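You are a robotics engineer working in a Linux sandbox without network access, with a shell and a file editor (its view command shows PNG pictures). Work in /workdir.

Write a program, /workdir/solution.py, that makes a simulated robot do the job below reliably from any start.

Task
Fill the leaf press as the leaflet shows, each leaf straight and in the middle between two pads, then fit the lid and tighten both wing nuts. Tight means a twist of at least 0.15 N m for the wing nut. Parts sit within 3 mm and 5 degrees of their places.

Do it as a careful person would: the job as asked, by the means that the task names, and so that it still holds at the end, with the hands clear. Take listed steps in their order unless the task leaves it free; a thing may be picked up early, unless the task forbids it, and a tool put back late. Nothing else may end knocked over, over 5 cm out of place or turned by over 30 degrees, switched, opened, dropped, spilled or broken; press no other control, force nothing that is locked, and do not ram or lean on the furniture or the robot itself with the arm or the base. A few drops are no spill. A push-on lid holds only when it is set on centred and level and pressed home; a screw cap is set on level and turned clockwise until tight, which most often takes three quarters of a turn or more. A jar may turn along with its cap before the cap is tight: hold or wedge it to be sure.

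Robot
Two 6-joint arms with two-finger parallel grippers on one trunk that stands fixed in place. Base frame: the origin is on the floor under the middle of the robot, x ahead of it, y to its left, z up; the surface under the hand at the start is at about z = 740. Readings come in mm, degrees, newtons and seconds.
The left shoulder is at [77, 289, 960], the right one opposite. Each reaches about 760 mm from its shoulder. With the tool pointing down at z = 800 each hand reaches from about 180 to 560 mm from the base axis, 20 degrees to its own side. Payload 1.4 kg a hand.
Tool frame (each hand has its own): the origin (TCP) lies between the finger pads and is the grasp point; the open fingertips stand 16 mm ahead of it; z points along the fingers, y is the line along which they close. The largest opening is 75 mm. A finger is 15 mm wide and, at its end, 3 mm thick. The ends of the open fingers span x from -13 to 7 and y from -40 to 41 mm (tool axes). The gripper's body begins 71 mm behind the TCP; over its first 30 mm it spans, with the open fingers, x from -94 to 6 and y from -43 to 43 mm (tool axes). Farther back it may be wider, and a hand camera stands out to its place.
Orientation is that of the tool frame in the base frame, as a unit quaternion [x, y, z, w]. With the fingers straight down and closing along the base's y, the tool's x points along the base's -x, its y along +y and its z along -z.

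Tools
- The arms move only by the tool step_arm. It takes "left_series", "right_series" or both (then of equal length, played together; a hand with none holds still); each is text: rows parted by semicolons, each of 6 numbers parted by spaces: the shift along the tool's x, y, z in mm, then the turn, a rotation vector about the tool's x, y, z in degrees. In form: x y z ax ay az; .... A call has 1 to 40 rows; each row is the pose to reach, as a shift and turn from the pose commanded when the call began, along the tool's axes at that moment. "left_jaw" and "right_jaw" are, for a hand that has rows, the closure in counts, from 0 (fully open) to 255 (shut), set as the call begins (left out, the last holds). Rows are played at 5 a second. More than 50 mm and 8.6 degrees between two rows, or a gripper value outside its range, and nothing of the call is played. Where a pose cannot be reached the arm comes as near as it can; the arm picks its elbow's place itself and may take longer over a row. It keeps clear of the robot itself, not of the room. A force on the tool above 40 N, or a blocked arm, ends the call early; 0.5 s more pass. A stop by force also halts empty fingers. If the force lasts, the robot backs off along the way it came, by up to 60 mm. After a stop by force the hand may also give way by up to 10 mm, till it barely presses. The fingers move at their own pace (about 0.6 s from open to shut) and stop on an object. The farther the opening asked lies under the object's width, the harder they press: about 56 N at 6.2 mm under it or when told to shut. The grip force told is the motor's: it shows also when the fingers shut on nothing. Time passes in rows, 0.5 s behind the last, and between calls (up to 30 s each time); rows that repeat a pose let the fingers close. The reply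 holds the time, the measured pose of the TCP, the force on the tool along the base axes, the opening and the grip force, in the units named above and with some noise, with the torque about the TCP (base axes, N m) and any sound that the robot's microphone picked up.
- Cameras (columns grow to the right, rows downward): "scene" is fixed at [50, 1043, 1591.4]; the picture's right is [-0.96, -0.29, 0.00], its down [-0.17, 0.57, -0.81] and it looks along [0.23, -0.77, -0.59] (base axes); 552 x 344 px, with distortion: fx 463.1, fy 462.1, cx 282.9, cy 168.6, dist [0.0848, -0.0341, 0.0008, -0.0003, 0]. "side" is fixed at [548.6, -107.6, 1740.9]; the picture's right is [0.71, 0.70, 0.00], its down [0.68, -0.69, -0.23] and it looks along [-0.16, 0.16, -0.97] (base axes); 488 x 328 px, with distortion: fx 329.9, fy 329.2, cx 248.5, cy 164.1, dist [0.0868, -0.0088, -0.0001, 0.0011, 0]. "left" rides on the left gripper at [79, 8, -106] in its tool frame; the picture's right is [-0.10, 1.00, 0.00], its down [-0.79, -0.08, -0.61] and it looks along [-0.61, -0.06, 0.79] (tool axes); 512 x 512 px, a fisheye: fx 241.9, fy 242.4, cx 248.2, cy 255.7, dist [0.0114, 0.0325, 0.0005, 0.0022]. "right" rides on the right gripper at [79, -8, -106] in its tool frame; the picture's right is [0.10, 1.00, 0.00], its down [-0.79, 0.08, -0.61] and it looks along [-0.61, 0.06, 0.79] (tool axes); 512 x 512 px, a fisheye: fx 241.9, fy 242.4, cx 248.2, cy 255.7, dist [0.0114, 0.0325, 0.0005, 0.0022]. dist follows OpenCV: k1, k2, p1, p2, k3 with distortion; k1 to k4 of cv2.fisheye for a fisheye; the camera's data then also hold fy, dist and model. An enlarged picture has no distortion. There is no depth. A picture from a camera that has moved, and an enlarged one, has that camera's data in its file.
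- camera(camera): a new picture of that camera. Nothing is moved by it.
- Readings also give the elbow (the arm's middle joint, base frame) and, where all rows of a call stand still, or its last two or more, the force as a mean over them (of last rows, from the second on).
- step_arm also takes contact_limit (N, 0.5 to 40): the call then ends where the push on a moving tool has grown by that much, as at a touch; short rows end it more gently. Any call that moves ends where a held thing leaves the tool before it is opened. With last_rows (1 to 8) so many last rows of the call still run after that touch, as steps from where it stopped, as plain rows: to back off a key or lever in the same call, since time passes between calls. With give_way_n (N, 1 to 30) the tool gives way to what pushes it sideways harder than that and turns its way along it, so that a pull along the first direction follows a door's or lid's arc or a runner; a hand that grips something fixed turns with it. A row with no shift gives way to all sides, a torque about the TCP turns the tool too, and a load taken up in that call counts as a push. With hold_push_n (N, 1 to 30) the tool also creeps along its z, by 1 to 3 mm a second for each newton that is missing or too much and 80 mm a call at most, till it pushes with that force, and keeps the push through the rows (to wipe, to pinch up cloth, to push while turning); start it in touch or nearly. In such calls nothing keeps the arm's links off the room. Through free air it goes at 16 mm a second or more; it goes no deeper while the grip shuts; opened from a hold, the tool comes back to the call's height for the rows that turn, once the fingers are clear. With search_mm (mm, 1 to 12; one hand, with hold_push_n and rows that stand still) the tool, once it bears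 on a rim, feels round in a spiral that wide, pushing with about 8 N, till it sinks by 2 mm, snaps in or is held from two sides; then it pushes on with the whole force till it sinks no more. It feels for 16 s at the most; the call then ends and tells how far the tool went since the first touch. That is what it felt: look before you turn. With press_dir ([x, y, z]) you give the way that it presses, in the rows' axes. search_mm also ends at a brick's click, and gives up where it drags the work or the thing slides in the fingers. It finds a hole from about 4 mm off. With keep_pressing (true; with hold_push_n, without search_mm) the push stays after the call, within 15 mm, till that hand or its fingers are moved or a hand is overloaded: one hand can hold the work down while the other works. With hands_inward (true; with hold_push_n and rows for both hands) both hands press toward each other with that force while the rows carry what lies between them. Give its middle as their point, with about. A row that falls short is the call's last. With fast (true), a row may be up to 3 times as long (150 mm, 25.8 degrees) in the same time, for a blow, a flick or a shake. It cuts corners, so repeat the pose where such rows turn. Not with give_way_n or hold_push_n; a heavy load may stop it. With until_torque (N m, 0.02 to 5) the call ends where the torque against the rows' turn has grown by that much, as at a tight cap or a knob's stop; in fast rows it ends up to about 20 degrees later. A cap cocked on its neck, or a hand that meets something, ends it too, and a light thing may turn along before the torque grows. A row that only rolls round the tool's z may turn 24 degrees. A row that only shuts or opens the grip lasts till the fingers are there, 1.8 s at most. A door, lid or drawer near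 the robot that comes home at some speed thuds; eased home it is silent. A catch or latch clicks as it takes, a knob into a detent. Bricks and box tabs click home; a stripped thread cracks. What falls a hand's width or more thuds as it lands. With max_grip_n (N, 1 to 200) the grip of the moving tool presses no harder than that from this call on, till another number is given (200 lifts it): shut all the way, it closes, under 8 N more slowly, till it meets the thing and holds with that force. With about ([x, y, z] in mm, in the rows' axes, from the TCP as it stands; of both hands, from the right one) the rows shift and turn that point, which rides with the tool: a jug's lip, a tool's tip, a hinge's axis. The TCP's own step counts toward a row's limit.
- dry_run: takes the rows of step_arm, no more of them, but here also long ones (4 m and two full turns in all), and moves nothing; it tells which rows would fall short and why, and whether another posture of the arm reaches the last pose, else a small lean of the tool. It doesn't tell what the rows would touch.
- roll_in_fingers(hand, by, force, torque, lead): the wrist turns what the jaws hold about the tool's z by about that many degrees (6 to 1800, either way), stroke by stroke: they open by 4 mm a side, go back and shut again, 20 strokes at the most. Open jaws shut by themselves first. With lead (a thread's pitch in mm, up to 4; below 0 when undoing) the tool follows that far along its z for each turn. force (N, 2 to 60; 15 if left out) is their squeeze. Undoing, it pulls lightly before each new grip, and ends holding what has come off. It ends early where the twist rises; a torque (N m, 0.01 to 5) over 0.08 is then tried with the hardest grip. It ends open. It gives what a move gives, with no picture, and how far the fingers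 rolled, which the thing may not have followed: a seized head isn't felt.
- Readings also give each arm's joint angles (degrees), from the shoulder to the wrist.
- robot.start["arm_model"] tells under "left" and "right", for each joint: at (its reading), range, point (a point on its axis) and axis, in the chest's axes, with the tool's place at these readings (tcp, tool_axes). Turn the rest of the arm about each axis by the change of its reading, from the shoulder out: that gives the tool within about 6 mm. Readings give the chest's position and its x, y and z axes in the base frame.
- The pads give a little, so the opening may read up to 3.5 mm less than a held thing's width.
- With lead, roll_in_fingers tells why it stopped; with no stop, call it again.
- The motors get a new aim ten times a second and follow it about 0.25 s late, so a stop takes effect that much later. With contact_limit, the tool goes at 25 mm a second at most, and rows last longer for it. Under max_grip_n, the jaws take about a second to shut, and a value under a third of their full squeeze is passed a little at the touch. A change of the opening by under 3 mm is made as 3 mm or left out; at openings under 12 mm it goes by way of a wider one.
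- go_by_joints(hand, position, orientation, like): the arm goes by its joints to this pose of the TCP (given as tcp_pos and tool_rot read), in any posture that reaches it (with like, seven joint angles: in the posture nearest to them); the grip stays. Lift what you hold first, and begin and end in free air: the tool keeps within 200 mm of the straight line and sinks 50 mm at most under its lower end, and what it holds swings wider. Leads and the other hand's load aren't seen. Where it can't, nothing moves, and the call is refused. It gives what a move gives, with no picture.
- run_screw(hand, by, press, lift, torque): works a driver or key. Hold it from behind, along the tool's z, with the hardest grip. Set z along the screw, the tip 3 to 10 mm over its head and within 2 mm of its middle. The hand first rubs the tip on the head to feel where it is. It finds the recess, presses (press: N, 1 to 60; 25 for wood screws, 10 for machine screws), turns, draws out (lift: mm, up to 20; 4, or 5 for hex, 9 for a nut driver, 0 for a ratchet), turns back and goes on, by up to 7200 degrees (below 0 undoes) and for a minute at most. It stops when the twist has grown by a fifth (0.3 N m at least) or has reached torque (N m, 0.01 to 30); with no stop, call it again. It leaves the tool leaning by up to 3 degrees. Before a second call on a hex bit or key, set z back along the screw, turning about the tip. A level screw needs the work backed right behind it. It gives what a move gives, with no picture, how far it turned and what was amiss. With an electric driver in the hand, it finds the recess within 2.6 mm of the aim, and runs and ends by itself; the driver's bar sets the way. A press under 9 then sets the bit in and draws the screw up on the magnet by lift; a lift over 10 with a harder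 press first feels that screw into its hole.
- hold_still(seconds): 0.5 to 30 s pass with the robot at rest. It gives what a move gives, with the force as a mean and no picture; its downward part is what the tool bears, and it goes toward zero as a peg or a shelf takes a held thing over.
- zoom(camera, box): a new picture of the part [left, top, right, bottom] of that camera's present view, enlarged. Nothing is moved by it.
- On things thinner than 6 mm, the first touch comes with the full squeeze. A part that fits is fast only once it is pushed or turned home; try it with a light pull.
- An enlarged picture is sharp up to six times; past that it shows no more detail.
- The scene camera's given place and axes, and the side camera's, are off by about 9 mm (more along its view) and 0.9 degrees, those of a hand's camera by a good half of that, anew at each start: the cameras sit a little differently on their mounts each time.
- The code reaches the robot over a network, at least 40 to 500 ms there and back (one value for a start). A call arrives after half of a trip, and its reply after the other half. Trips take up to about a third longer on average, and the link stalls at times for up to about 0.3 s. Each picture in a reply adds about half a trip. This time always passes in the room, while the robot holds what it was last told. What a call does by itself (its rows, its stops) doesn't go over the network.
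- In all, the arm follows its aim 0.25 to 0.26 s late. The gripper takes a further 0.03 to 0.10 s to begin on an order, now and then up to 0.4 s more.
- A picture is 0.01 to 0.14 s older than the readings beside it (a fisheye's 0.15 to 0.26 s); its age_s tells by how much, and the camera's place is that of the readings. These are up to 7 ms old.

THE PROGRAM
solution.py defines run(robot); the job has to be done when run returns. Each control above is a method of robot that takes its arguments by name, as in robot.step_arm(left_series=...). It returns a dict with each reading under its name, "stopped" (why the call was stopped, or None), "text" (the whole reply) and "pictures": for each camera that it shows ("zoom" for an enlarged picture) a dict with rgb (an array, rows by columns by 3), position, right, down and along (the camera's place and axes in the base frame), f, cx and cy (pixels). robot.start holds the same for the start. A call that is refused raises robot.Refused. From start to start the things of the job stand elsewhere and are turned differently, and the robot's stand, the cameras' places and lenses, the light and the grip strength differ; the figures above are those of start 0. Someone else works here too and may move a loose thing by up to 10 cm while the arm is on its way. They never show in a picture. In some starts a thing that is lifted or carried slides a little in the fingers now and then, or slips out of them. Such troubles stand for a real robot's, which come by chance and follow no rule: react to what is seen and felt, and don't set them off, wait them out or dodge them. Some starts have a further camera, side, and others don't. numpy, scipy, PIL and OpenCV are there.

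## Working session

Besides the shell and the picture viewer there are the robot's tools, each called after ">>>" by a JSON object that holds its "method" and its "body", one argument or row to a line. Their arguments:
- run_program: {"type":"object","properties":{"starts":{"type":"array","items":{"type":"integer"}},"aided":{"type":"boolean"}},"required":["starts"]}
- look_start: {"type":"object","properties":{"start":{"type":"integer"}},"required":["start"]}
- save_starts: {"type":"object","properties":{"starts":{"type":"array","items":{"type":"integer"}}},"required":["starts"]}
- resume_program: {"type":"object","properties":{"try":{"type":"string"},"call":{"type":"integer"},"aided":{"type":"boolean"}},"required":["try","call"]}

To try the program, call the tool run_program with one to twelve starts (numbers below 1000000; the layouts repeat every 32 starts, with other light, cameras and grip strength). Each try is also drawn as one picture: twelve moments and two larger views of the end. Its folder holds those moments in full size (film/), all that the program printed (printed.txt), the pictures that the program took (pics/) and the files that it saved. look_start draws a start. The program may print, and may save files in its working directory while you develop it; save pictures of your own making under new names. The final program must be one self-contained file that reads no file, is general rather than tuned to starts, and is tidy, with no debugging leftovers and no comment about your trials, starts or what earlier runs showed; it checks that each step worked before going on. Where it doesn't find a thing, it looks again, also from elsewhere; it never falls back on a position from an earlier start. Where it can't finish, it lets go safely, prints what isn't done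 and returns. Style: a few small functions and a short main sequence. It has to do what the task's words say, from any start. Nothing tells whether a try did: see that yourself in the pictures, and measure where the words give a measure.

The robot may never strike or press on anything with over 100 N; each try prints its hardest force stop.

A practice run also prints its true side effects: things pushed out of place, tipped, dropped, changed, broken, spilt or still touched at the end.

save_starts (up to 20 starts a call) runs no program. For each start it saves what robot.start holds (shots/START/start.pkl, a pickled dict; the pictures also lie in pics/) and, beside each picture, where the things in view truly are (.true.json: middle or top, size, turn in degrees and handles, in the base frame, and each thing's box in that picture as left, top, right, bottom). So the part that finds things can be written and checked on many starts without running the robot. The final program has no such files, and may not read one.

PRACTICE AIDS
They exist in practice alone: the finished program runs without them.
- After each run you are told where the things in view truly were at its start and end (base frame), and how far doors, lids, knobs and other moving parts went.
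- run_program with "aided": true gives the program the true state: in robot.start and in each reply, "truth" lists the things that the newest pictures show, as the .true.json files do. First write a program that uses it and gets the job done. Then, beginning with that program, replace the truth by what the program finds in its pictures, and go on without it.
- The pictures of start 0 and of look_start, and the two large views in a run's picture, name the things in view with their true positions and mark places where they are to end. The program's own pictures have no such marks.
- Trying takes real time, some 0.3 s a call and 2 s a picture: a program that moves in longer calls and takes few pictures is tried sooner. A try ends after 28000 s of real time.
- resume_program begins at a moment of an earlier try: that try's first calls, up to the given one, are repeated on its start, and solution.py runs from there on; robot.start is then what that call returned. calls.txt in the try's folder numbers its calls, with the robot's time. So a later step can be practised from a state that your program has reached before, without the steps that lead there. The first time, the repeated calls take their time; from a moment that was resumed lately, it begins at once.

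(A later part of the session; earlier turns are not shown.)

```bash
cd /workdir && cat src/f_layers.py
```

```text
# ---------------------------------------------------------------- carrying flat parts

LOW_CRUISE = 28
"""How far a part is lifted to clear the rests and the nuts."""
LEAF_PLAY = 2.4
"""How far off the middle a leaf may lie before it is taken up again."""


def grasps(kind, exact):
    """Ways to hold a flat part by its long edges, in its own frame; exact ones show all of it to the camera."""
    places = (0, -10, 10) if exact else (0, -10, 10, -45, 45, -62, 62, -70, 70)
    if kind.is_leaf:
        places = [STATIONS[np.argmax(BLADES[kind.shape.material])]]
    tilts = (0, 10, 20, -10, -20) if exact else (0, 10, 20, 30, 38, 45, 48, -10, -20)
    for along, tilt in sorted(product(places, tilts), key=lambda way: 2 * abs(way[0]) + abs(way[1])):
        for flip in (0, 180):
            yield tips_at(along, 0, -kind.depth, flip, tilt)


def opening(kind):
    return kind.width + (12 if kind.is_leaf else 16)


def off_the_floor(cell, kind, pose, grasp):
    """The grasp, raised as far as the fingertips need. A leaf that lies flat on something needs them to touch it."""
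    floor = lowest(pose, kind.corners * [1, 1, 0])
    if kind is BASE:
        floor -= FEET
    elif floor > TABLE + REST / 2 and not covered(cell.press, HALF_LENGTH, HALF_WIDTH)[cells_of(pose[:3, 3])]:
        floor -= REST
    depth = floor + (-1.5 if kind.is_leaf else 0.7) - lowest(pose @ grasp, fingertips(opening(kind)))
    return shift(z=max(depth, 0)) @ grasp


def plan_move(cell, kind, pose, goals, into_press=False):
    """An arm, a grasp and the first of the goals to which they can bring the part, or None."""
    here = cell.chart.heights(None if kind is BASE or apart(pose, cell.press) < 30 else cell.press)
    there = cell.chart.heights() if into_press else here
    lift = shift(z=BOLT_TOP + 2 - cell.filling if into_press else LOW_CRUISE - 10)
    holds = [off_the_floor(cell, kind, pose, grasp) for grasp in grasps(kind, into_press)]
    arms, spare = cell.by_distance(pose[:3, 3]), 7 * (1 + cell.misses % 4)
    for group in ([arm] for arm in arms) if into_press else [arms]:
        ways = [(arm, grasp) for grasp, arm in product(holds, group)
                if clears(pose @ grasp, here) and arm.can_grasp(pose @ grasp, spare)]
        for goal, (arm, grasp) in product(goals, ways):
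            if clears(goal @ grasp, there) and arm.reaches(goal @ grasp) and arm.can_grasp(lift @ goal @ grasp, 12):
                return arm, grasp, goal
    return None


def pick(cell, arm, kind, pose, grasp):
    """Takes hold of a part that was seen at this pose. Returns its pose in the hand, or None if it lies elsewhere."""
    cell.use(arm).travel(arm.over(pose @ grasp, 50), opening(kind))
    if kind is BASE:
        seen = None if cell.sight_press(arm) is None else cell.press
    else:
        seen = cell.sight(arm, kind, pose, known=True)
    if seen is None or apart(seen, pose) > 25 or abs(wrap(yaw_of(seen) - yaw_of(pose))) > 12:
        return None
    hand = seen @ off_the_floor(cell, kind, seen, grasp)
    if not arm.reaches(hand, shift(z=6) @ hand, room=0.6):
        cell.misses += 1
        return None
    cell.misses = 0
    arm.settle(hand, within=1.2, tries=2)
    blocked = arm.pose[2, 3] - hand[2, 3]
    if blocked > 3:
        arm.settle(shift(z=blocked - 1.5) @ hand, tries=1)
    held = inv(arm.pose) @ seen
    arm.take(kind.squeeze, carry(held, kind.shape.points))
    if not kind.width - 7 < arm.width < kind.width + 3:
        raise Trouble(f"the {kind.name} is not between the fingers")
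    return held


def set_down(arm, hand, width, lift=LOW_CRUISE):
    """Carries what the hand holds low over the table to this pose of the hand, and lets go."""
    arm.travel(arm.over(hand, 14), height=hand[2, 3] + lift)
    arm.slide(hand, step=5)
    arm.release(width)
    arm.rise(45)


def raking_path(arm, kind, pose, along, behind, tilt):
    """The hands that set the fingertips behind a part's far edge, draw it toward the arm and leave it."""
    side = np.sign(pose[:2, 1] @ (pose[:2, 3] - arm.pivots[0, :2]))
    edge = level(*carry(pose, [along, side * HALF_WIDTH, kind.thickness]), yaw_of(pose) + side * 90)
    room = edge[2, 3] - min(lowest(pose, kind.corners), TABLE)
    depth = min(8, max(room - 1, 3)) if behind > 0 else 6
    way = 40 if along else np.clip(arm.distance(pose[:3, 3]) - 460, 40, 95)
    path = (behind, 5), (behind, -depth), (min(behind, 0) - way, -depth), (min(behind, 0) - way + 6, 12)
    move = edge @ shift(-0.4 * way if along else -way) @ inv(edge)
    return [edge @ tips_at(x + 4, 0, z, 0, tilt) for x, z in path], move


def rake(cell, kind, pose):
    """Draws a part nearer with the fingertips, the lid by its nearer end. Returns about where it then is."""
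    heights = cell.chart.heights(cell.press)
    for behind, arm, tilt in product((14, 9, -12), cell.by_distance(pose[:3, 3]), (30, 38, 44, 48)):
        along = min((-55, 55), key=lambda x: arm.distance(carry(pose, [x, 0, 0]))) if kind is LID else 0
        path = raking_path(arm, kind, pose, along, behind, tilt)[0]
        if clears(path[1], heights) and arm.reaches(*path):
            cell.use(arm).travel(arm.over(path[0], 25), OPEN)
            seen = cell.sight(arm, kind, pose, known=True)
            if seen is None or apart(seen, pose) > 20:
                return seen
            path, move = raking_path(arm, kind, seen, along, behind, tilt)
            if arm.reaches(*path, room=0.6):
                for hand in path:
                    arm.slide(hand, step=6, width=20 if along else OPEN)
                return move @ seen
    raise Trouble(f"the {kind.name} lies out of reach")


def spare_places(cell, kind, pose):
    """Bare places on the table for a loose part, the handiest first."""
    places = cell.chart.places(HALF_LENGTH, HALF_WIDTH, range(0, 180, 30), cell.press)
    reach = np.min([norm(places[:, :2] - arm.pivots[0, :2], axis=1) for arm in cell.arms], axis=0)
    cramped = np.maximum(110 - norm(places[:, :2] - cell.press[:2, 3], axis=1), 0)
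    cost = (2 * np.maximum(abs(reach - 380) - 50, 0) + 0.2 * norm(places[:, :2] - pose[:2, 3], axis=1)
            + 2 * cramped - 3 * np.minimum(places[:, 3], 35))
    return [level(x, y, TABLE, yaw + flip) for x, y, yaw, _ in places[np.argsort(cost)[:40]] for flip in (0, 180)]


def move_aside(cell, kind, pose):
    """Brings a part to where it is in nobody's way and easy to take. Returns about where it then is."""
    plan = None if kind.is_leaf else plan_move(cell, kind, pose, spare_places(cell, kind, pose))
    if plan is None:
        return rake(cell, kind, pose)
    arm, grasp, goal = plan
    held = pick(cell, arm, kind, pose, grasp)
    if held is None:
        return None
    arm.rise(LOW_CRUISE + 10)
    set_down(arm, goal @ inv(arm.measure_load(kind.shape, held)), OPEN, lift=75)
    return goal


def free_the_leaves(cell):
    """Moves the lid aside if it lies on a leaf or too close to one."""
    lid = None
    for _ in range(4):
        lid = cell.lid = cell.locate(LID, lid)
        arm = cell.use(cell.nearest_arm(lid[:3, 3]))
        arm.face(lid[:3, 3], 130)
        rgb, valid = from_above(arm.look(), REST + LEAF)
        leaves = np.any([colour_mask(colour, rgb) for colour in BLADES], axis=0) & valid
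        leaves = cv2.morphologyEx(leaves.astype(np.uint8), cv2.MORPH_OPEN, disc(5)) > 0
        if not (leaves & covered(flattened(lid), HALF_LENGTH + 16, HALF_WIDTH + 16)).any():
            return
        lid = move_aside(cell, LID, lid)
    raise Trouble("the lid cannot be moved off the leaves")


# ---------------------------------------------------------------- filling the press

def places_in_press(cell, kind):
    """Both ways round in which a layer can lie; leaves point the same way if they can."""
    return [cell.press @ turn(z=flip) @ shift(z=cell.filling) for flip in (cell.leaf_flip, 180 - cell.leaf_flip)]


def aim_at_press(cell, arm, hand):
    """Measures the press with the empty hand nearly where it will hold the part. Returns whether it was there."""
    before, camera = cell.press, (inv(cell.press) @ hand @ arm.mount)[0, 3]
    slanted = min(abs(camera), BOLT_X - 30) if abs(camera) < BOLT_X else max(abs(camera), BOLT_X + 30)
    view = before @ shift(np.sign(camera) * slanted - camera) @ inv(before) @ hand
    view = view if arm.reaches(view, shift(z=8) @ view) else hand
    cell.use(arm).travel(shift(z=8) @ view, OPEN)
    arm.settle(view, tries=1)
    if cell.sight_press(arm) is None:
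        cell.find_press()
        return False
    return apart(cell.press, before) < 12


def fetch(cell, kind, hint):
    """Finds a part and lifts it. Returns the arm, the part's pose in the hand and which way round it will lie."""
    for _ in range(9):
        pose = hint = cell.locate(kind, hint)
        plan = plan_move(cell, kind, pose, places_in_press(cell, kind), into_press=True)
        if plan is None:
            hint = rake_or_move(cell, kind, pose)
            continue
        arm, grasp, goal = plan
        flip = abs(round(wrap(yaw_of(goal) - yaw_of(cell.press))))
        if kind.is_leaf or aim_at_press(cell, arm, shift(z=BOLT_TOP + 4 - cell.filling) @ goal @ grasp):
            held = pick(cell, arm, kind, pose, grasp)
            if held is not None:
                arm.rise(LOW_CRUISE)
                return arm, arm.measure_load(kind.shape, held), flip
    raise Trouble(f"the {kind.name} cannot be picked up")


def rake_or_move(cell, kind, pose):
    arm = cell.nearest_arm(pose[:3, 3])
    crosswise = abs(wrap(yaw_of(pose) - arm.bearing(pose[:3, 3]), 180)) > 50
    if kind is BLOTTER and crosswise and arm.distance(pose[:3, 3]) > 490:
        return rake(cell, kind, pose)
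    return move_aside(cell, kind, pose)


def look_past_load(cell, arm, held, flip):
    """Holds the part beside the press, so that the camera sees both bolts, and measures the press."""
    back = -np.sign((inv(held) @ arm.mount)[0, 3])
    for attempt in range(4):
        above = cell.press @ turn(z=flip) @ shift(z=BOLT_TOP + 12)
        sides = sorted((-1, 1), key=lambda side: abs(arm.distance(carry(above, [0, 80 * side, 0])) - 380))
        views = [above @ shift(back * x, side * y) @ inv(held) for x, y in ((30, 82), (0, 72)) for side in sides]
        views = [T for T in views if arm.reaches(T)]
        if not views:
            break
        view = views[attempt % len(views)]
        cell.use(arm).travel(view, height=view[2, 3] + 12)
        if cell.sight_press(arm) is not None:
            return
        cell.find_press()
    raise Trouble("the press cannot be measured")


def side_view_error(cell, arm, held, flip):
    """Checks that the press is still where the empty hand saw it, and tells how far off the look past the load is."""
    exact = cell.press
    look_past_load(cell, arm, held, flip)
    error = inv(cell.press) @ exact
    return error if norm(error[:2, 3]) < 4.5 and abs(yaw_of(error)) < 2 else np.eye(4)


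def low_over(kind, held, place, floor):
    """The hand that holds a part just over its place, with the fingertips off the layer beneath."""
    hand = place @ inv(held)
    return shift(z=3.5 + max(floor - lowest(hand, fingertips(kind.width)), 0)) @ hand


def thread_on(cell, arm, kind, held, flip):
    """Lowers a pad or the lid over both bolts, trying a little to each side if it stays on their tips."""
    error = side_view_error(cell, arm, held, flip)
    for x, y in ((0, 0), (0, 0), (0, 1.8), (0, -1.8), (1.8, 0), (-1.8, 0)):
        press = cell.press @ error @ turn(z=flip)
        tips = press @ shift(x, y, BOLT_TOP)
        arm.slide(tips @ shift(z=12) @ inv(held), step=20)
        held = arm.measure_load(kind.shape, held)
        arm.settle(tips @ shift(z=4) @ inv(held), within=0.6)
        arm.slide(tips @ shift(z=-7) @ inv(held), step=2)
        now = arm.measure_load(kind.shape, held)
        if carry(inv(tips) @ arm.pose @ now, [[-BOLT_X, 0, 0], [BOLT_X, 0, 0]])[:, 2].max() < -3.2:
            arm.slide(low_over(kind, now, press @ shift(z=cell.filling), press[2, 3] + cell.stack), step=4)
            return
        arm.rise(30)
        held = arm.measure_load(kind.shape, now)
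        look_past_load(cell, arm, held, flip)
    raise Trouble(f"the {kind.name} does not go over the bolts")


def lay_leaf(cell, arm, kind, held, flip):
    """Brings a leaf down over the middle of the top pad, which shows all round it."""
    def place():
        return cell.press @ turn(z=flip) @ shift(z=cell.filling)

    def low():
        return low_over(kind, held, place(), place()[2, 3])

    for _ in range(3):
        above = place() @ shift(z=BOLT_TOP + 12 - cell.filling) @ inv(held)
        cell.use(arm).travel(above, height=above[2, 3] + 12)
        view = cell.sight_press(arm)
        if view is not None:
            break
        look_past_load(cell, arm, held, flip)
    held = arm.measure_load(kind.shape, held, view=view)
    arm.slide(shift(z=6) @ low(), step=8)
    for attempt in range(9):
        view = cell.sight_press(arm)
        held = arm.measure_load(kind.shape, held, view=view)
        off = to_six(inv(place()) @ arm.pose @ held)
        if view is not None and attempt and norm(off[:2]) < 0.45 + 0.12 * attempt and abs(off[5]) < 1.2:
            return
        arm.settle(low(), within=0.45, tries=3)
    raise Trouble(f"the {kind.name} cannot be brought over the middle of the press")


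def misplaced(cell, arm, kind, flip):
    """Looks at the layer that was put down last. Returns None if it lies right, or else about where it is."""
    beneath = cell.layers[-1] if cell.layers else BASE
    cell.layers.append(kind)
    try:
        view = cell.sight_press(arm) or cell.check_press(arm)
    finally:
        cell.layers.pop()
    place = cell.press @ turn(z=flip) @ shift(z=cell.filling)
    if beneath.is_leaf:
        middle = view.cover([carry(place, 0.6 * beneath.corners)]) > view.blind
        return place if colour_mask(beneath.shape.material, view.rgb)[middle].sum() > 0.3 * middle.sum() else None
    spread, play = ((8, 8, 0.4, 0.5, 0.5, 8), LEAF_PLAY) if kind.is_leaf else ((8, 8, 4, 2, 2, 8), 6.0)
    found = best_fit(view, kind.shape, nearby(place, 5, 4), spread)
    off = to_six(inv(place) @ found.pose)
    if found.score > 0.7 and norm(off[:2]) < play and -4 < off[2] < 7 and norm(off[3:]) < 4:
        return None
    return found.pose


def add_layer(cell, kind):
    """Puts the next layer into the press and checks it."""
    hint, cell.lost = cell.lost, None
    for _ in range(4):
        arm, held, flip = fetch(cell, kind, hint)
        (lay_leaf if kind.is_leaf else thread_on)(cell, arm, kind, held, flip)
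        arm.let_fall(arm.width + 13, 55)
        hint = misplaced(cell, arm, kind, flip)
        if hint is None:
            cell.layers.append(kind)
            cell.leaf_flip = flip if kind.is_leaf else cell.leaf_flip
            return
    cell.lost = hint
    raise Trouble(f"the {kind.name} does not lie right")


def persist(step, cell, *details, tries=5):
    """Repeats a step, from empty hands, until it works."""
    for _ in range(tries - 1):
        try:
            return step(cell, *details)
        except Trouble as trouble:
            print(f"Trying again, because {trouble}.")
            empty_hands(cell)
    return step(cell, *details)


def empty_hands(cell):
    """Puts back whatever the hands hold and lifts them clear. Notes where a part has slipped out."""
    for arm in cell.arms:
        if arm.source is not None:
            cell.lost = level(*arm.pose[:2, 3], TABLE + REST, yaw_of(arm.pose))
        for _ in range(3):
            if arm.source is not None and arm.width > 2:
                with suppress(Trouble):
                    source = arm.source
                    set_down(cell.use(arm), shift(z=1) @ source, min(arm.width + 16, OPEN), lift=90)
                    cell.lost = level(*source[:2, 3], TABLE + REST, yaw_of(source))
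        if arm not in cell.parked:
            with suppress(Trouble):
                cell.let_go(arm)
                arm.release(min(arm.width + 16, OPEN))
                arm.rise(50)
```

```bash
cd /workdir && cat src/g_nuts.py
```

```text
# ---------------------------------------------------------------- where the press stands

HUB_GRIP = 2.5
"""How far above a nut's underside the fingertips hold its hub."""
NUT_IN_HAND = (3, 1, 4, 1, 4, 3)
AROUND_WINGS = 54.0
PITCH, TIGHT = 1.0, 0.25
SNUG_TURNS = 5.0
"""How far the first nut is run down before the second follows, so that the lid stays level."""


def own_end(press, arm):
    """Where along the press the bolt on this arm's side stands."""
    return np.sign(press[1, 0]) * arm.sign * BOLT_X


def can_turn(arm, press, end):
    """Whether this arm can give a nut on that bolt more than half a turn."""
    tip = carry(press, [end, 0, BOLT_TOP])
    return arm.reaches(*[tips_at(*tip + 24 * UP, arm.bearing(tip) + yaw) for yaw in (100, 45, 0, -45, -90)])


def steadying_hand(press, arm, heights):
    """How this arm can hold its own end of the press, base and all, leaning away from the other end, or None."""
    end = press @ turn(z=90 + 90 * np.sign(press[1, 0]) * arm.sign)
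    for tilt in (48, 45, 42):
        hand = end @ tips_at(9 - HALF_LENGTH, 0, 1, 0, tilt)
        if clears(hand, heights) and arm.reaches(hand, shift(z=70) @ hand):
            return hand
    return None


def suits(cell, press):
    """Whether both arms reach the press, and each can turn the nut on its side while the other holds on."""
    full = cell.layers == LAYERS
    heights = cell.chart.heights() if full else np.full(AREA.shape[:2], TABLE)
    if abs(press[1, 0]) < 0.6 or not (full or all(arm.distance(press[:3, 3]) < 490 for arm in cell.arms)):
        return False
    return all(can_turn(arm, press, own_end(press, arm)) and steadying_hand(press, arm, heights) is not None
               for arm in cell.arms)


def press_places(cell):
    """Bare places for the press, the best first. It is best across the table and between the arms."""
    places = cell.chart.places(HALF_LENGTH, HALF_WIDTH, range(0, 180, 10))
    ends = BOLT_X * np.c_[np.cos(np.radians(places[:, 2])), np.sin(np.radians(places[:, 2]))]
    bolts, middles = ([norm(places[:, :2] + share * arm.sign * ends - arm.pivots[0, :2], axis=1) for arm in cell.arms]
                      for share in (1, 0))
    common = 0.05 * norm(places[:, :2] - cell.press[:2, 3], axis=1) - 2.5 * np.minimum(places[:, 3], 45)
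    common += np.maximum(np.max(middles, axis=0) - 440, 0) + np.maximum(270 - places[:, 0], 0)
    across = np.maximum(abs(np.array(bolts) - 350) - 70, 0).sum(0) + np.maximum(abs(places[:, 2] - 90) - 15, 0)
    best = [level(x, y, TABLE + FEET, yaw) for x, y, yaw, _ in places[np.argsort(common + across)[:40]]]
    best = [T for T in best if suits(cell, T)][:8]
    if cell.layers != LAYERS:
        best += [level(x, y, TABLE + FEET, yaw) for x, y, yaw, _ in places[np.argsort(common)[:8]]]
    return best


def place_press(cell):
    """Moves the press, if need be, to where both arms can work on it."""
    if suits(cell, cell.press):
        return
    cell.survey()
    cell.check_press(cell.nearest_arm(cell.press[:3, 3]))
    plan = plan_move(cell, BASE, cell.press, [T @ turn(z=flip) for T in press_places(cell) for flip in (0, 180)])
    if plan is None:
        raise Trouble("there is no room for the press within reach of both hands")
    arm, grasp, goal = plan
    held = pick(cell, arm, BASE, cell.press, grasp)
    if held is None:
        raise Trouble("the press has been moved")
    set_down(arm, shift(z=0.5) @ goal @ inv(held), OPEN)
    cell.press = goal
    cell.check_press(arm)
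    if apart(cell.press, goal) > 10:
        raise Trouble("the press is not where it was put")


# ---------------------------------------------------------------- loose nuts

def sight_nut(cell, arm, place, margin=25):
    """Looks closely at a loose nut that may be at this place. Returns its pose or None."""
    hiding = [cylinder(end, 22, FULL, BOLT_TOP + 22) for end in cell.nuts]
    if place[2] < TABLE + FULL / 2:
        hiding.append(box(HALF_LENGTH + 2, HALF_WIDTH + 2, 0, FULL))
    view = arm.look_closely(place + box(20, 20, 0, 20), margin, [carry(cell.press, piece) for piece in hiding])
    found = fit_nut(view, place)
    on_bolt = min(apart(found.pose, cell.press @ shift(end)) for end in ENDS) < 5
    return found.pose if found.score > 0.75 and not on_bolt else None


def middle_of(nut):
    """The place under a nut on what bears it, which is the table or the lid."""
    x, y, z = carry(nut, [0, 0, 10])
    return np.array([x, y, TABLE if z < TABLE + 35 else TABLE + FEET + FULL])


def nut_candidates(cell, hint):
    """Places on the table and the lid where a loose nut may lie, each with an arm that sees it and a margin."""
    if hint is not None:
        arm = cell.use(cell.nearest_arm(hint))
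        arm.face(hint, 110)
        yield arm, hint, 35
    for side in (0, 1):
        for arm, view in cell.lookouts(side):
            for place in spot_nuts(view, cell.press):
                yield arm, place, 25
        arm = cell.nearest_arm(cell.press[:3, 3])
        cell.check_press(arm)
        for x in (-40, 0, 40):
            yield arm, carry(cell.press, [x, 0, FULL]), 35


def locate_nut(cell, hint):
    for arm, place, margin in nut_candidates(cell, hint):
        nut = sight_nut(cell, arm, place, margin)
        if nut is not None:
            return nut
    raise Trouble("no loose wing nut is to be seen")


def is_upright(nut):
    return tilt_of(nut) < 20


def nut_hand(nut, heading, tilt):
    """The hand that takes a loose nut, with the lowest corner of its fingertips beside the nut's middle."""
    x, y, _ = carry(nut, [0, 0, 13])
    z = lowest(nut, NUT.points) + (HUB_GRIP if is_upright(nut) else 0.6)
    ahead = 5.75 * np.cos(np.radians(tilt)) * np.clip(tilt / 30, -1, 1)
    return level(x, y, z, heading) @ tips_at(ahead, 0, 0, 0, tilt)


def can_take(arm, hand, heights):
    return clears(hand, heights) and arm.can_grasp(hand)


def hub_grasps(nut, arms, heights):
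    """Those of these arms, each with a heading, that can take a standing nut from straight above."""
    ways = product(arms, (yaw_of(nut), yaw_of(nut) + 180)) if is_upright(nut) else ()
    return [(arm, heading) for arm, heading in ways if can_take(arm, nut_hand(nut, heading, 0), heights)]


def uprighting_grasps(nut):
    """Heading and tilt of a hand that holds a lying nut by its wing tips, and the tilt that stands it up."""
    top = np.degrees(np.arctan2(nut[1, 2], nut[0, 2]))
    return [] if is_upright(nut) else [(top + 180, 47, -40), (top + 180, 47, -37), (top, -30, 56), (top, -30, 53)]


def plain_grasps(nut):
    """The same for a hand that only carries a nut."""
    return [(yaw_of(nut) + skew + quarter, tilt, tilt)
            for skew in (0, -22, 22, 45) for tilt in (0, 20, 35, 47) for quarter in (0, 180, 90, 270)]


def nut_plans(cell, nut, turners):
    """Ways to take a nut, the best first: arm, heading, tilt and the hand that puts it down again, if it has to.

    A nut is put down where one of the arms that are to turn it is nearer to taking it by its hub.
    """
    heights = cell.chart.heights(cell.press)
    for arm, heading in hub_grasps(nut, turners, heights):
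        yield arm, heading, 0, None
    places = cell.chart.places(15, 15, [0], cell.press)
    reach = np.min([abs(norm(places[:, :2] - arm.pivots[0, :2], axis=1) - 380) for arm in turners], axis=0)
    cost = np.maximum(reach, 50) + 0.15 * norm(places[:, :2] - nut[:2, 3], axis=1) - 3 * np.minimum(places[:, 3], 40)
    places = places[np.argsort(cost)][:400, :2]
    places = places[np.sort(np.unique(places // 40, axis=0, return_index=True)[1])]
    for (heading, tilt, put_tilt), arm in product(uprighting_grasps(nut) + plain_grasps(nut), cell.arms):
        hand = nut_hand(nut, heading, tilt)
        if not can_take(arm, hand, heights):
            continue
        for place, yaw in product(places, (0, -40, 40, -75, 75, -100, 100)):
            put = hand_at(*place, TABLE, arm.bearing(place) + yaw, put_tilt)
            put = shift(z=TABLE - 1.5 - lowest(put @ inv(hand) @ nut, NUT.points)) @ put
            then = put @ inv(hand) @ nut
            if tilt != put_tilt:
                then = level(*then[:2, 3], TABLE, yaw_of(then))
            if can_take(arm, put, heights) and is_handy(cell, then, turners, heights):
                yield arm, heading, tilt, put
                break


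def is_handy(cell, nut, turners, heights):
    if is_upright(nut):
        return bool(hub_grasps(nut, turners, heights))
    return any(can_take(arm, nut_hand(nut, heading, tilt), heights)
               for (heading, tilt, _), arm in product(uprighting_grasps(nut)[:1], cell.arms))


def grip_nut(cell, arm, nut, heading, tilt, width):
    """Takes a nut that was seen at this pose. Returns its pose in the hand, or None if it has been moved."""
    cell.use(arm).travel(arm.over(nut_hand(nut, heading, tilt), 40), width)
    seen = sight_nut(cell, arm, middle_of(nut))
    if seen is None or is_upright(seen) != is_upright(nut):
        return None
    turned = wrap(yaw_of(seen) - yaw_of(nut), 180 if is_upright(nut) else 360)
    if norm(middle_of(seen) - middle_of(nut)) > 18 or abs(turned) > 10:
        return None
    arm.settle(nut_hand(seen, heading + turned, tilt), within=0.8, tries=3)
    held = inv(arm.pose) @ seen
    arm.take(30, carry(held, NUT.points))
    arm.rise(30)
    if arm.width < 4:
        raise Trouble("the wing nut is not between the fingers")
    return held


def fetch_nut(cell, turners):
    """Takes a nut upright by its hub with one of these arms. Returns that arm and the nut's pose in its hand.

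    Each way of taking it gets two chances before the next best one is tried.
    """
    hint = None
    for _ in range(9):
        nut = locate_nut(cell, hint)
        plans, hint = list(islice(nut_plans(cell, nut, turners), cell.misses // 2 + 1)), middle_of(nut)
        if not plans:
            raise Trouble("a wing nut lies where it cannot be taken")
        arm, heading, tilt, put = plans[-1]
        cell.misses += 1
        held = grip_nut(cell, arm, nut, heading, tilt, 32 if put is None else AROUND_WINGS)
        if held is None:
            continue
        cell.misses = 0
        if put is None:
            return arm, arm.measure_load(NUT, held, spread=NUT_IN_HAND)
        arm.travel(arm.over(put, 12))
        arm.settle(put, tries=1)
        arm.release(arm.width + 16)
        arm.rise(40)
        hint = middle_of(put @ held)
    raise Trouble("no wing nut can be taken by its hub")


# ---------------------------------------------------------------- nuts on the bolts

def turn_about(arm, point, degrees, sink=0.0, step=7.0, **options):
    """Turns the hand about the upright line through a point. Returns why it stopped, or None."""
    start, q, postures = arm.pose, arm.q, []
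    for share in np.linspace(0, 1, int(abs(degrees) / step) + 2)[1:]:
        q = arm.solve(shift(*point) @ level(0, 0, -sink * share, degrees * share) @ shift(*-point) @ start, q, 0.3)
        if q is None:
            raise Trouble(f"the {arm.side} hand cannot turn the nut")
        postures.append(q)
    arm.aim = arm.q
    return arm.play(postures + postures[-1:], **options)


def sight_upright_nut(arm, place, yaw=0.0):
    """The pose of a nut that should be on its bolt near this place."""
    found = fit_nut(arm.look_closely(place + box(20, 20, 0, 20), margin=16), place, yaw)
    if found.score < 0.7 or tilt_of(found.pose) > 7 or norm(found.pose[:2, 3] - place[:2]) > 20:
        raise Trouble("a wing nut is not on its bolt")
    return flattened(found.pose, 6 * UP)


def start_nut(cell, arm, held, end):
    """Sets the nut in the hand on a bolt, gives it a first half turn and lets go."""
    def hand(height):
        tip = carry(cell.press, [end, 0, BOLT_TOP + height])
        return level(*tip, arm.bearing(tip) + 92 + yaw_of(DOWN @ held)) @ inv(held)

    for attempt in range(4):
        before = cell.press
        cell.use(arm).travel(hand(24) @ shift(-20), height=CRUISE + 20)
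        arm.settle(hand(16) @ shift(-20), tries=1)
        if cell.sight_press(arm) is None:
            cell.find_press()
        elif apart(cell.press, before) < 10:
            break
        if attempt == 3 or not can_turn(arm, cell.press, end):
            raise Trouble("the press has been moved")
    held = arm.measure_load(NUT, held, spread=NUT_IN_HAND)
    arm.slide(hand(10))
    arm.settle(hand(3), within=0.6)
    arm.slide(hand(-4), step=1.5)
    turn_about(arm, hand(0)[:3, 3], -184, sink=1.5)
    arm.release(AROUND_WINGS)
    arm.rise(32)


def nut_place(cell, end):
    """Where the nut on this bolt should be after the turns that it has made."""
    return carry(cell.press, [end, 0, max(BOLT_TOP - 2 - PITCH * cell.nuts[end], FULL - 3)])


def check_nut(cell, arm, end):
    """Makes sure that a nut stands on this bolt. A doubt is settled from other sides."""
    for yaw in (-80, 0, 70):
        cell.use(arm).face(carry(cell.press, [0.6 * end, 0, FULL]), 75, yaw)
        if cell.sight_press(arm) is None:
            cell.check_press(arm)
        place = nut_place(cell, end)
        with suppress(Trouble):
            if norm(sight_upright_nut(arm, place)[:3, 3] - place) < 9:
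                return
    del cell.nuts[end]
    raise Trouble("a wing nut did not stay on its bolt")


def add_nuts(cell):
    """Fetches one nut after the other and starts each on a bare bolt."""
    while len(cell.nuts) < len(ENDS):
        place_press(cell)
        ways = [(arm, end) for end, arm in product(ENDS, cell.arms)
                if end not in cell.nuts and can_turn(arm, cell.press, end)]
        arm, held = fetch_nut(cell, [arm for arm, _ in ways])
        end = max((end for turner, end in ways if turner is arm), key=lambda end: end * own_end(cell.press, arm))
        start_nut(cell, arm, held, end)
        cell.nuts[end] = 0.0
        check_nut(cell, arm, end)


def steady(cell, arm):
    """Holds the press by this arm's end. If the other hand holds it, that lets go only then."""
    if cell.steadying is not cell.other(arm):
        cell.use(arm)
    for _ in range(3):
        hand = steadying_hand(cell.press, arm, cell.chart.heights())
        if hand is None:
            break
        grasp = inv(cell.press) @ hand
        arm.travel(shift(z=70) @ hand, OPEN, height=CRUISE + 35)
        far_part = shift(-np.sign(grasp[0, 3]) * 30)
        found = cell.fit_stack(arm, hidden=[carry(cell.press @ far_part, box(60, 45, FULL, FULL + 1))])[1]
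        if found.score < 0.5 or apart(found.pose, cell.press) > 20:
            cell.check_press(arm)
            continue
        hand = flattened(found.pose, np.array([grasp[0, 3], 0, FULL])) @ grasp
        arm.slide(shift(z=6) @ hand)
        arm.settle(hand, within=1.0, tries=2)
        arm.grip(20)
        if abs(arm.width - 55) < 4:
            cell.let_go(cell.other(arm))
            cell.steadying, cell.parked = arm, set()
            return
        arm.release()
        arm.rise(70)
    raise Trouble("the press cannot be held")


def stroke_start(arm, nut):
    """The hand that takes a nut on its bolt with as much clockwise travel as it can, and that travel."""
    bearing = arm.bearing(nut[:3, 3])
    start = min(wrap(yaw_of(nut) - bearing - 28, 180) + 28, 104)
    return tips_at(*nut[:3, 3] + (HUB_GRIP + 0.8) * UP, bearing + start), start + 94


def stroke(cell, arm, end, nut):
    """Grips the nut's hub and turns it by up to half a turn. Returns about where it then is, or None if it is tight."""
    bearing = arm.bearing(nut[:3, 3])
    swing = wrap(yaw_of(stroke_start(arm, nut)[0] @ DOWN) - bearing) - wrap(yaw_of(arm.pose @ DOWN) - bearing)
    turn_about(arm, nut[:3, 3], swing, step=16, fast=True)
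    nut = sight_upright_nut(arm, nut[:3, 3], yaw_of(nut))
    hand, travel = stroke_start(arm, nut)
    arm.settle(hand, within=2.0, tries=2)
    arm.grip(45)
    if abs(arm.width - 2 * HUB_RADIUS) > 4:
        raise Trouble("the fingers are not on the wing nut's hub")
    held, stops = inv(arm.pose) @ nut, 0
    while travel > 15 and stops < 2:
        before = yaw_of(arm.pose)
        stopped = turn_about(arm, nut[:3, 3], -travel, PITCH * travel / 360, until_torque=TIGHT)
        turned = (before - yaw_of(arm.pose) + 30) % 360 - 30
        cell.nuts[end] += turned / 360
        if stopped and "torque" not in stopped:
            raise Trouble(f"the {arm.side} hand was stopped as it turned a nut: {stopped}")
        travel, stops = travel - turned if stopped else 0, (stops if turned < 25 else 0) + bool(stopped)
    nut = flattened(arm.pose @ held)
    arm.release(AROUND_WINGS)
    return None if stops == 2 else nut


def screw_down(cell, arm, end, turns):
    """Turns the nut at one end until it has made so many turns or is tight, while the other hand holds the press."""
    steady(cell, cell.other(arm))
    place = nut_place(cell, end)
    arm.travel(tips_at(*place + 32 * UP, arm.bearing(place)), AROUND_WINGS, height=CRUISE + 20)
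    nut = sight_upright_nut(arm, place)
    for _ in range(28):
        nut = stroke(cell, arm, end, nut)
        if nut is None or cell.nuts[end] > turns:
            return arm.rise(40)
    raise Trouble("a wing nut does not get tight")


def tighten(cell, end, turns=np.inf):
    """Screws a nut down. If that fails because it has come off, the next try begins by putting it on again."""
    add_nuts(cell)
    place_press(cell)
    arm = next(arm for arm in cell.arms if own_end(cell.press, arm) == end)
    try:
        screw_down(cell, arm, end, turns)
    except Trouble:
        empty_hands(cell)
        check_nut(cell, arm, end)
        raise
```

```bash
cd /workdir && cat dev/trace.py dev/brief.py dev/fits.py dev/offline.py dev/resume.py dev/mk.sh; ls runs/032_start34 | head -30
```

```text
import pickle,time,sys,re
np.set_printoptions(suppress=True,linewidth=190,precision=2)
NOW=[0.0,0]
def P(T): return 'None' if T is None else '(%.1f %.1f %.1f y%.1f t%.1f)'%(*T[:3,3],yaw_of(T),tilt_of(T))
_print=print
def log(*a):
    with open('log.txt','a') as f: _print('[%.0f p%d]'%tuple(NOW),*a,file=f)
def print(*a): log(*a); _print('[%.0f]'%NOW[0],' '.join(map(str,a))[:110])
def after(owner,name,report):
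    f=owner[name] if isinstance(owner,dict) else getattr(owner,name)
    def g(*a,**k):
        try: r=f(*a,**k)
        except Trouble as e:
            if not getattr(e,'told',0): log('TROUBLE in',name,':',e); e.told=1
            raise
        s=report(r,*a,**k)
        if s: log(name,s)
        return r
    g.__name__=name
    owner.__setitem__(name,g) if isinstance(owner,dict) else setattr(owner,name,g)
LAST=[None,0,0]
def _bf(r,view,shape,guesses,spread,*a,**k):
    if not k.get('keep') and (LAST[0] is None or LAST[1]!=NOW[1] or LAST[2] is not shape or r.score>LAST[0].score): LAST[:]=r,NOW[1],shape
    with open('fits.pkl','ab') as f: pickle.dump(dict(n=NOW[1],lens={k:v for k,v in view.lens.items() if k!='rgb'},camera=view.camera,blind=np.packbits(view.blind),shape=vars(shape),guess=guesses[0],spread=spread,pose=r.pose,matched=r.matched,score=r.score),f)
after(globals(),'best_fit',_bf)
def _note(r,arm,reply,*a):
    NOW[0]=reply['t']
    if reply.get('stopped'): return arm.side+' STOP '+reply['stopped'][:150]
    x=[l[:200] for l in reply.get('text','').split('\n') if re.search('sound|heard|microphone|note|thud|click|crack',l)]
    if x: return str(x)
after(Arm,'note',_note)
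def _pic(r,*a,**k): NOW[1]+=1
after(Arm,'look',_pic); after(Arm,'look_closely',_pic)
def sc(): f=LAST[0]; return 's%.2f r%.2f post%.2f hole%.2f'%(f.score,f.roughness,f.share('post'),f.share('hole'))
after(Cell,'sight',lambda r,c,arm,kind,g,*a,**k:f'{arm.side} {kind.name} {P(g)} -> {P(r)} {sc()}')
BL=[None]
def _fb(r,view,top,h,ends):
    BL[0]=r; _bf(r,view,Shape("pad",posts=bolts(h,ends)),[r.pose],None,keep=1)
after(globals(),'fit_bolts',_fb)
def _sp(r,c,arm,*a,**k):
    b,BL[0]=BL[0],None
    return f'{arm.side} {"MISSED" if r is None else P(c.press)} top{P(LAST[0].pose)} s{LAST[0].score:.2f} '+('post%.2f'%LAST[0].share('post') if b is None else 'bolts %.2f tip%.2f off%s'%(b.score,b.share('tip'),to_six(inv(b.pose)@LAST[0].pose)[[0,1,2,5]].round(1)))
after(Cell,'sight_press',_sp)
after(Arm,'find_fingers',lambda r,arm:f'{arm.side} {to_six(r.pose)} {r.score:.2f}')
after(Arm,'measure_load',lambda r,arm,shape,g,*a,**k:f'{to_six(inv(g)@r)} w{arm.width} {sc()}')
G=globals()
after(G,'plan_move',lambda r,c,kind,pose,goals,*a,**k:f'{kind.name} {P(pose)} '+('NONE' if r is None else f'{r[0].side} at{r[1][0,3]:.0f} tilt{np.degrees(np.arctan2(r[1][0,2],-r[1][2,2])):.0f} -> {P(r[2])}'))
after(G,'pick',lambda r,c,arm,kind,*a:f'{kind.name} '+('MOVED' if r is None else f'w{arm.width}'))
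after(G,'rake',lambda r,c,kind,pose:f'{kind.name} {P(pose)} -> {P(r)}')
after(G,'misplaced',lambda r,c,arm,kind,flip,**k:f'{kind.name} {"OK" if r is None else "BAD"} {to_six(inv(c.press@turn(z=flip)@shift(z=c.filling))@LAST[0].pose)} {sc()}')
for n in ('thread_on','add_nuts','screw_down','look_past_load','place_press','fetch','steady','start_nut','fetch_nut','empty_hands'): after(G,n,lambda r,*a,**k:None)
after(G,'sight_nut',lambda r,c,arm,p,*a,**k:f'{arm.side} {p[:2]} -> {P(r)}')
after(G,'sight_upright_nut',lambda r,arm,p,*a:f'{arm.side} {P(r)} off {(r[:3,3]-p).round(1)} s{LAST[0].score:.2f}')
after(Cell,'fit_stack',lambda r,c,arm,*a,**k:f'{arm.side} {P(LAST[0].pose)} s{LAST[0].score:.2f}' if k else None)
after(Arm,'travel',lambda r,arm,T,*a,**k:f'{arm.side} off {(arm.pose[:3,3]-T[:3,3]).round(1)} q{arm.q.round()}' if norm(arm.pose[:3,3]-T[:3,3])>8 else None)
after(G,'check_nut',lambda r,c,arm,e:f'{arm.side} {e} OK')
after(G,'side_view_error',lambda r,*a:str(to_six(r)[[0,1,2,5]].round(1)))
after(G,'stroke',lambda r,c,arm,e,n:f'{arm.side} turns {c.nuts[e]:.2f} {"TIGHT" if r is None else P(r)}')
after(G,'lay_leaf',lambda r,c,arm,kind,held,flip:f'before release {to_six(inv(c.press@turn(z=flip)@shift(z=c.filling))@LAST[0].pose).round(1)}')
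after(G,'grip_nut',lambda r,c,arm,nut,h,t,*a,**k:f'{arm.side} rel{wrap(h-yaw_of(nut)):.0f} tilt{t} '+('MOVED' if r is None else f'w{arm.width}'))
after(G,'turn_about',lambda r,arm,p,deg,*a,**k:f'{arm.side} {deg:.0f} yaw{yaw_of(arm.pose@DOWN):.0f} F{arm.force} M{arm.moment} w{arm.width}' if deg<0 else None)

CALLS=[0]
def count_calls(robot):
    class R:
        start=robot.start; Refused=robot.Refused
        def __getattr__(s,n):
            f=getattr(robot,n)
            def g(*a,**k):
                r=f(*a,**k); CALLS[0]+=1; R.last=r
                if 'truth' in r and r['truth']: R.truth=r['truth']
                return r
            return g
    return R()
def freeze(cell):
    K=[BASE,LID,BLOTTER,RED,YELLOW,GREEN]
    d=dict(vars(cell)); arms=cell.arms
    st=dict(arms=[{k:v for k,v in vars(a).items() if k not in('robot','reply','lens')} for a in arms],marks=cell.calibration.marks,
        sightings=[(arms.index(s[0]),*s[1:]) for s in cell.calibration.sightings],bare=np.packbits(cell.chart.bare),steep=(cell.chart.steepness*100).astype(np.uint8),
        layers=[K.index(k) for k in cell.layers],parked=[arms.index(a) for a in cell.parked],steadying=None if cell.steadying is None else arms.index(cell.steadying),
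        rest={k:v for k,v in d.items() if k not in('arms','left','right','calibration','chart','layers','parked','steadying')},now=list(NOW),calls=CALLS[0])
    return st
def thaw(robot,st):
    K=[BASE,LID,BLOTTER,RED,YELLOW,GREEN]
    cell=Cell.__new__(Cell); arms=[]
    for d in st['arms']:
        a=Arm.__new__(Arm); vars(a).update(d); a.robot=robot; arms.append(a); a.lens=robot.camera(camera=a.side)['pictures'][a.side]; NOW[1]+=1
    cell.arms=cell.left,cell.right=tuple(arms); cell.calibration=Calibration(cell.arms); cell.calibration.marks=st['marks']
    cell.calibration.sightings=[(arms[s[0]],*s[1:]) for s in st['sightings']]; cell.chart=Chart()
    cell.chart.bare=np.unpackbits(st['bare'])[:cell.chart.bare.size].reshape(cell.chart.bare.shape)>0; cell.chart.steepness=st['steep']/100
    cell.layers=[K[i] for i in st['layers']]; cell.parked={arms[i] for i in st['parked']}; cell.steadying=None if st['steadying'] is None else arms[st['steadying']]
    cell.misses=0; cell.lost=None; vars(cell).update(st['rest']); CALLS[0]+=st['calls']; return cell
def show_truth(cell,names=('press','pad','leaf','lid','nut')):
    R=cell.left.robot
    if 'truth' not in R.start or not cell.layers: return
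    r=R.camera(camera='scene'); NOW[1]+=1
    ts=[t for t in r['truth'] if norm(np.array(t['centre'][:2])-cell.press[:2,3])<100]
    b=[t for t in ts if t['name']=='press base']
    if not b: return
    B=level(*b[0]['centre'],b[0]['yaw']); s='base %s y%.0f |'%(b[0]['centre'][:2],b[0]['yaw'])
    for t in sorted(ts,key=lambda t:t['centre'][2]):
        if t is not b[0] and any(n in t['name'] for n in names):
            x,y,_=carry(inv(B),t['centre']); s+=' %s(%.1f %.1f %.0f y%.0f%s)'%({'blotting':'p','press':'LID'}.get(t['name'].split()[0],t['name'][:3].upper()),x,y,t['centre'][2],wrap(t['yaw']-b[0]['yaw'],180),' t%.0f'%t['tilt'] if t.get('tilt') else '')
    log('  T',s)
after(G,'stroke',lambda r,c,*a:show_truth(c))
after(G,'steady',lambda r,c,*a:show_truth(c))
def _persist(r,step,cell,*a,**k):
    show_truth(cell)
    pickle.dump(freeze(cell),open('state_%d.pkl'%CALLS[0],'wb')); return f'== DONE {step.__name__} {getattr(a[0],"name","") if a else ""} call {CALLS[0]} cpu {time.process_time():.0f}'
after(G,'persist',_persist)
_init=Cell.__init__
Cell.__init__=lambda s,robot:_init(s,count_calls(robot))
"""brief.py RUN [from_t [to_t]] : condensed log"""
import sys,glob,re
d=glob.glob('/workdir/runs/%s*'%sys.argv[1])[0]; a=float(sys.argv[2]) if len(sys.argv)>2 else 0; b=float(sys.argv[3]) if len(sys.argv)>3 else 1e9
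pat=sys.argv[4] if len(sys.argv)>4 else r'TROUBLE|DONE|STOP|BAD|MISSED|MOVED|Not done|rake|NONE|misplaced|side_view|Error'
t=0
for l in open(d+('/log.txt' if glob.glob(d+'/log.txt') else '/printed.txt')):
    m=re.match(r'\[(\d+) ',l)
    if m: t=int(m[1])
    if a<=t<=b and re.search(pat,l): print(l.rstrip().replace('persist == ','').replace(' post0.00','').replace(' hole0.00','').replace('; the commanded pose is now the measured one','')[:170])
exec(open('/workdir/dev/lib.py').read())
def load_fits(d):
    pics=[p for p in sorted(glob.glob(d+'/pics/*.png'),key=lambda p:int(os.path.basename(p).split('_')[0])) if int(os.path.basename(p).split('_')[0])>0]
    out=[]
    with open(d+'/fits.pkl','rb') as f:
        while 1:
            try: r=pickle.load(f)
            except EOFError: break
            r['file']=pics[r['n']-1] if r['n']<=len(pics) else None; out.append(r)
    return out,pics
def view_of(r):
    rgb=cv2.imread(r['file'])[...,::-1]; v=View(dict(r['lens'],rgb=rgb),r['camera']); v.blind=np.unpackbits(r['blind'])[:rgb.shape[0]*rgb.shape[1]].reshape(rgb.shape[:2])
    sh=Shape(**{k:x for k,x in r['shape'].items() if k not in ('points','spacing')}); return v,sh
if __name__=='__main__':
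    d=glob.glob('/workdir/runs/%s*'%sys.argv[1])[0]; F,pics=load_fits(d); ims=[]
    for n in map(int,sys.argv[2:]):
        rs=[r for r in F if r['n']==n]; im=None
        if not rs: im=cv2.imread(pics[n-1])
        for mat in dict.fromkeys(r['shape']['material'] for r in rs):
            r=max((r for r in rs if r['shape']['material']==mat),key=lambda r:r['score']); v,sh=view_of(r); f=Fit(r['pose'],r['matched']); im=show(v,sh,f,im)
        cv2.putText(im,'p%d'%n,(4,20),0,.7,(0,255,255),2); ims.append(im)
    k=len(ims); tile(ims,'/workdir/view/t.png',min(k,3 if k<7 else 4),1.0 if k<3 else .8 if k<7 else .6)
"""offline.py : load(RUN, CALL) -> a thawed cell without a robot"""
exec(open('/workdir/dev/lib.py').read())
def load(run,call):
    st=pickle.load(open(glob.glob(f'/workdir/runs/{run}*')[0]+f'/state_{call}.pkl','rb'))
    K=[BASE,LID,BLOTTER,RED,YELLOW,GREEN]
    cell=Cell.__new__(Cell); arms=[]
    for d in st['arms']:
        a=Arm.__new__(Arm); vars(a).update(d); arms.append(a)
    cell.arms=cell.left,cell.right=tuple(arms); cell.chart=Chart()
    cell.chart.bare=np.unpackbits(st['bare'])[:cell.chart.bare.size].reshape(cell.chart.bare.shape)>0; cell.chart.steepness=st['steep']/100
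    cell.layers=[K[i] for i in st['layers']]; vars(cell).update(st['rest']); cell.parked=set(); cell.steadying=None
    return cell
def P(T): return 'None' if T is None else '(%.1f %.1f %.1f y%.1f t%.1f)'%(*T[:3,3],yaw_of(T),tilt_of(T))
"""resume.py RUN CALL BODYFILE : builds solution.py that thaws the saved state and runs go(cell) from BODYFILE"""
import sys,glob,base64,zlib,subprocess
d=glob.glob('/workdir/runs/%s*'%sys.argv[1])[0]
b=base64.b64encode(zlib.compress(open(f'{d}/state_{sys.argv[2]}.pkl','rb').read())).decode()
open('/tmp/tail.py','w').write(open(sys.argv[3]).read()+f'''
import base64,zlib
def run(robot):
    st=pickle.loads(zlib.decompress(base64.b64decode("{b}")))
    R=count_calls(robot)
    import copy
    cell=thaw(R,st); NOW[0]=st['now'][0]
    go(cell)
''')
subprocess.run(['/workdir/dev/mk.sh','dev/trace.py','src/z_main.py','/tmp/tail.py'])
#!/bin/bash
cd /workdir; cat src/[a-y]_*.py "$@" > solution.py; python3 -m py_compile solution.py && rm -rf __pycache__
calls.txt
film
film.png
fits.pkl
log.txt
pics
printed.txt
solution.py
state_10.pkl
state_115.pkl
state_139.pkl
state_15.pkl
state_170.pkl
state_198.pkl
state_231.pkl
state_265.pkl
state_309.pkl
state_33.pkl
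state_338.pkl
state_49.pkl
state_5.pkl
state_77.pkl
state_84.pkl
```

```bash
cd /workdir && python3 dev/brief.py 032_start34 760 1000 | cut -c1-220
```

```text
[845 p132] TROUBLE in sight_upright_nut : a wing nut is not on its bolt
[852 p134] TROUBLE in sight_upright_nut : a wing nut is not on its bolt
[860 p136] TROUBLE in sight_upright_nut : a wing nut is not on its bolt
[860 p136] TROUBLE in check_nut : a wing nut did not stay on its bolt
[888 p139] TROUBLE in grip_nut : the right arm was stopped: the arm fell short
[922 p142] TROUBLE in grip_nut : the right arm was stopped: the arm fell short
[973 p145] TROUBLE in travel : the left arm was stopped: the arm fell short
```

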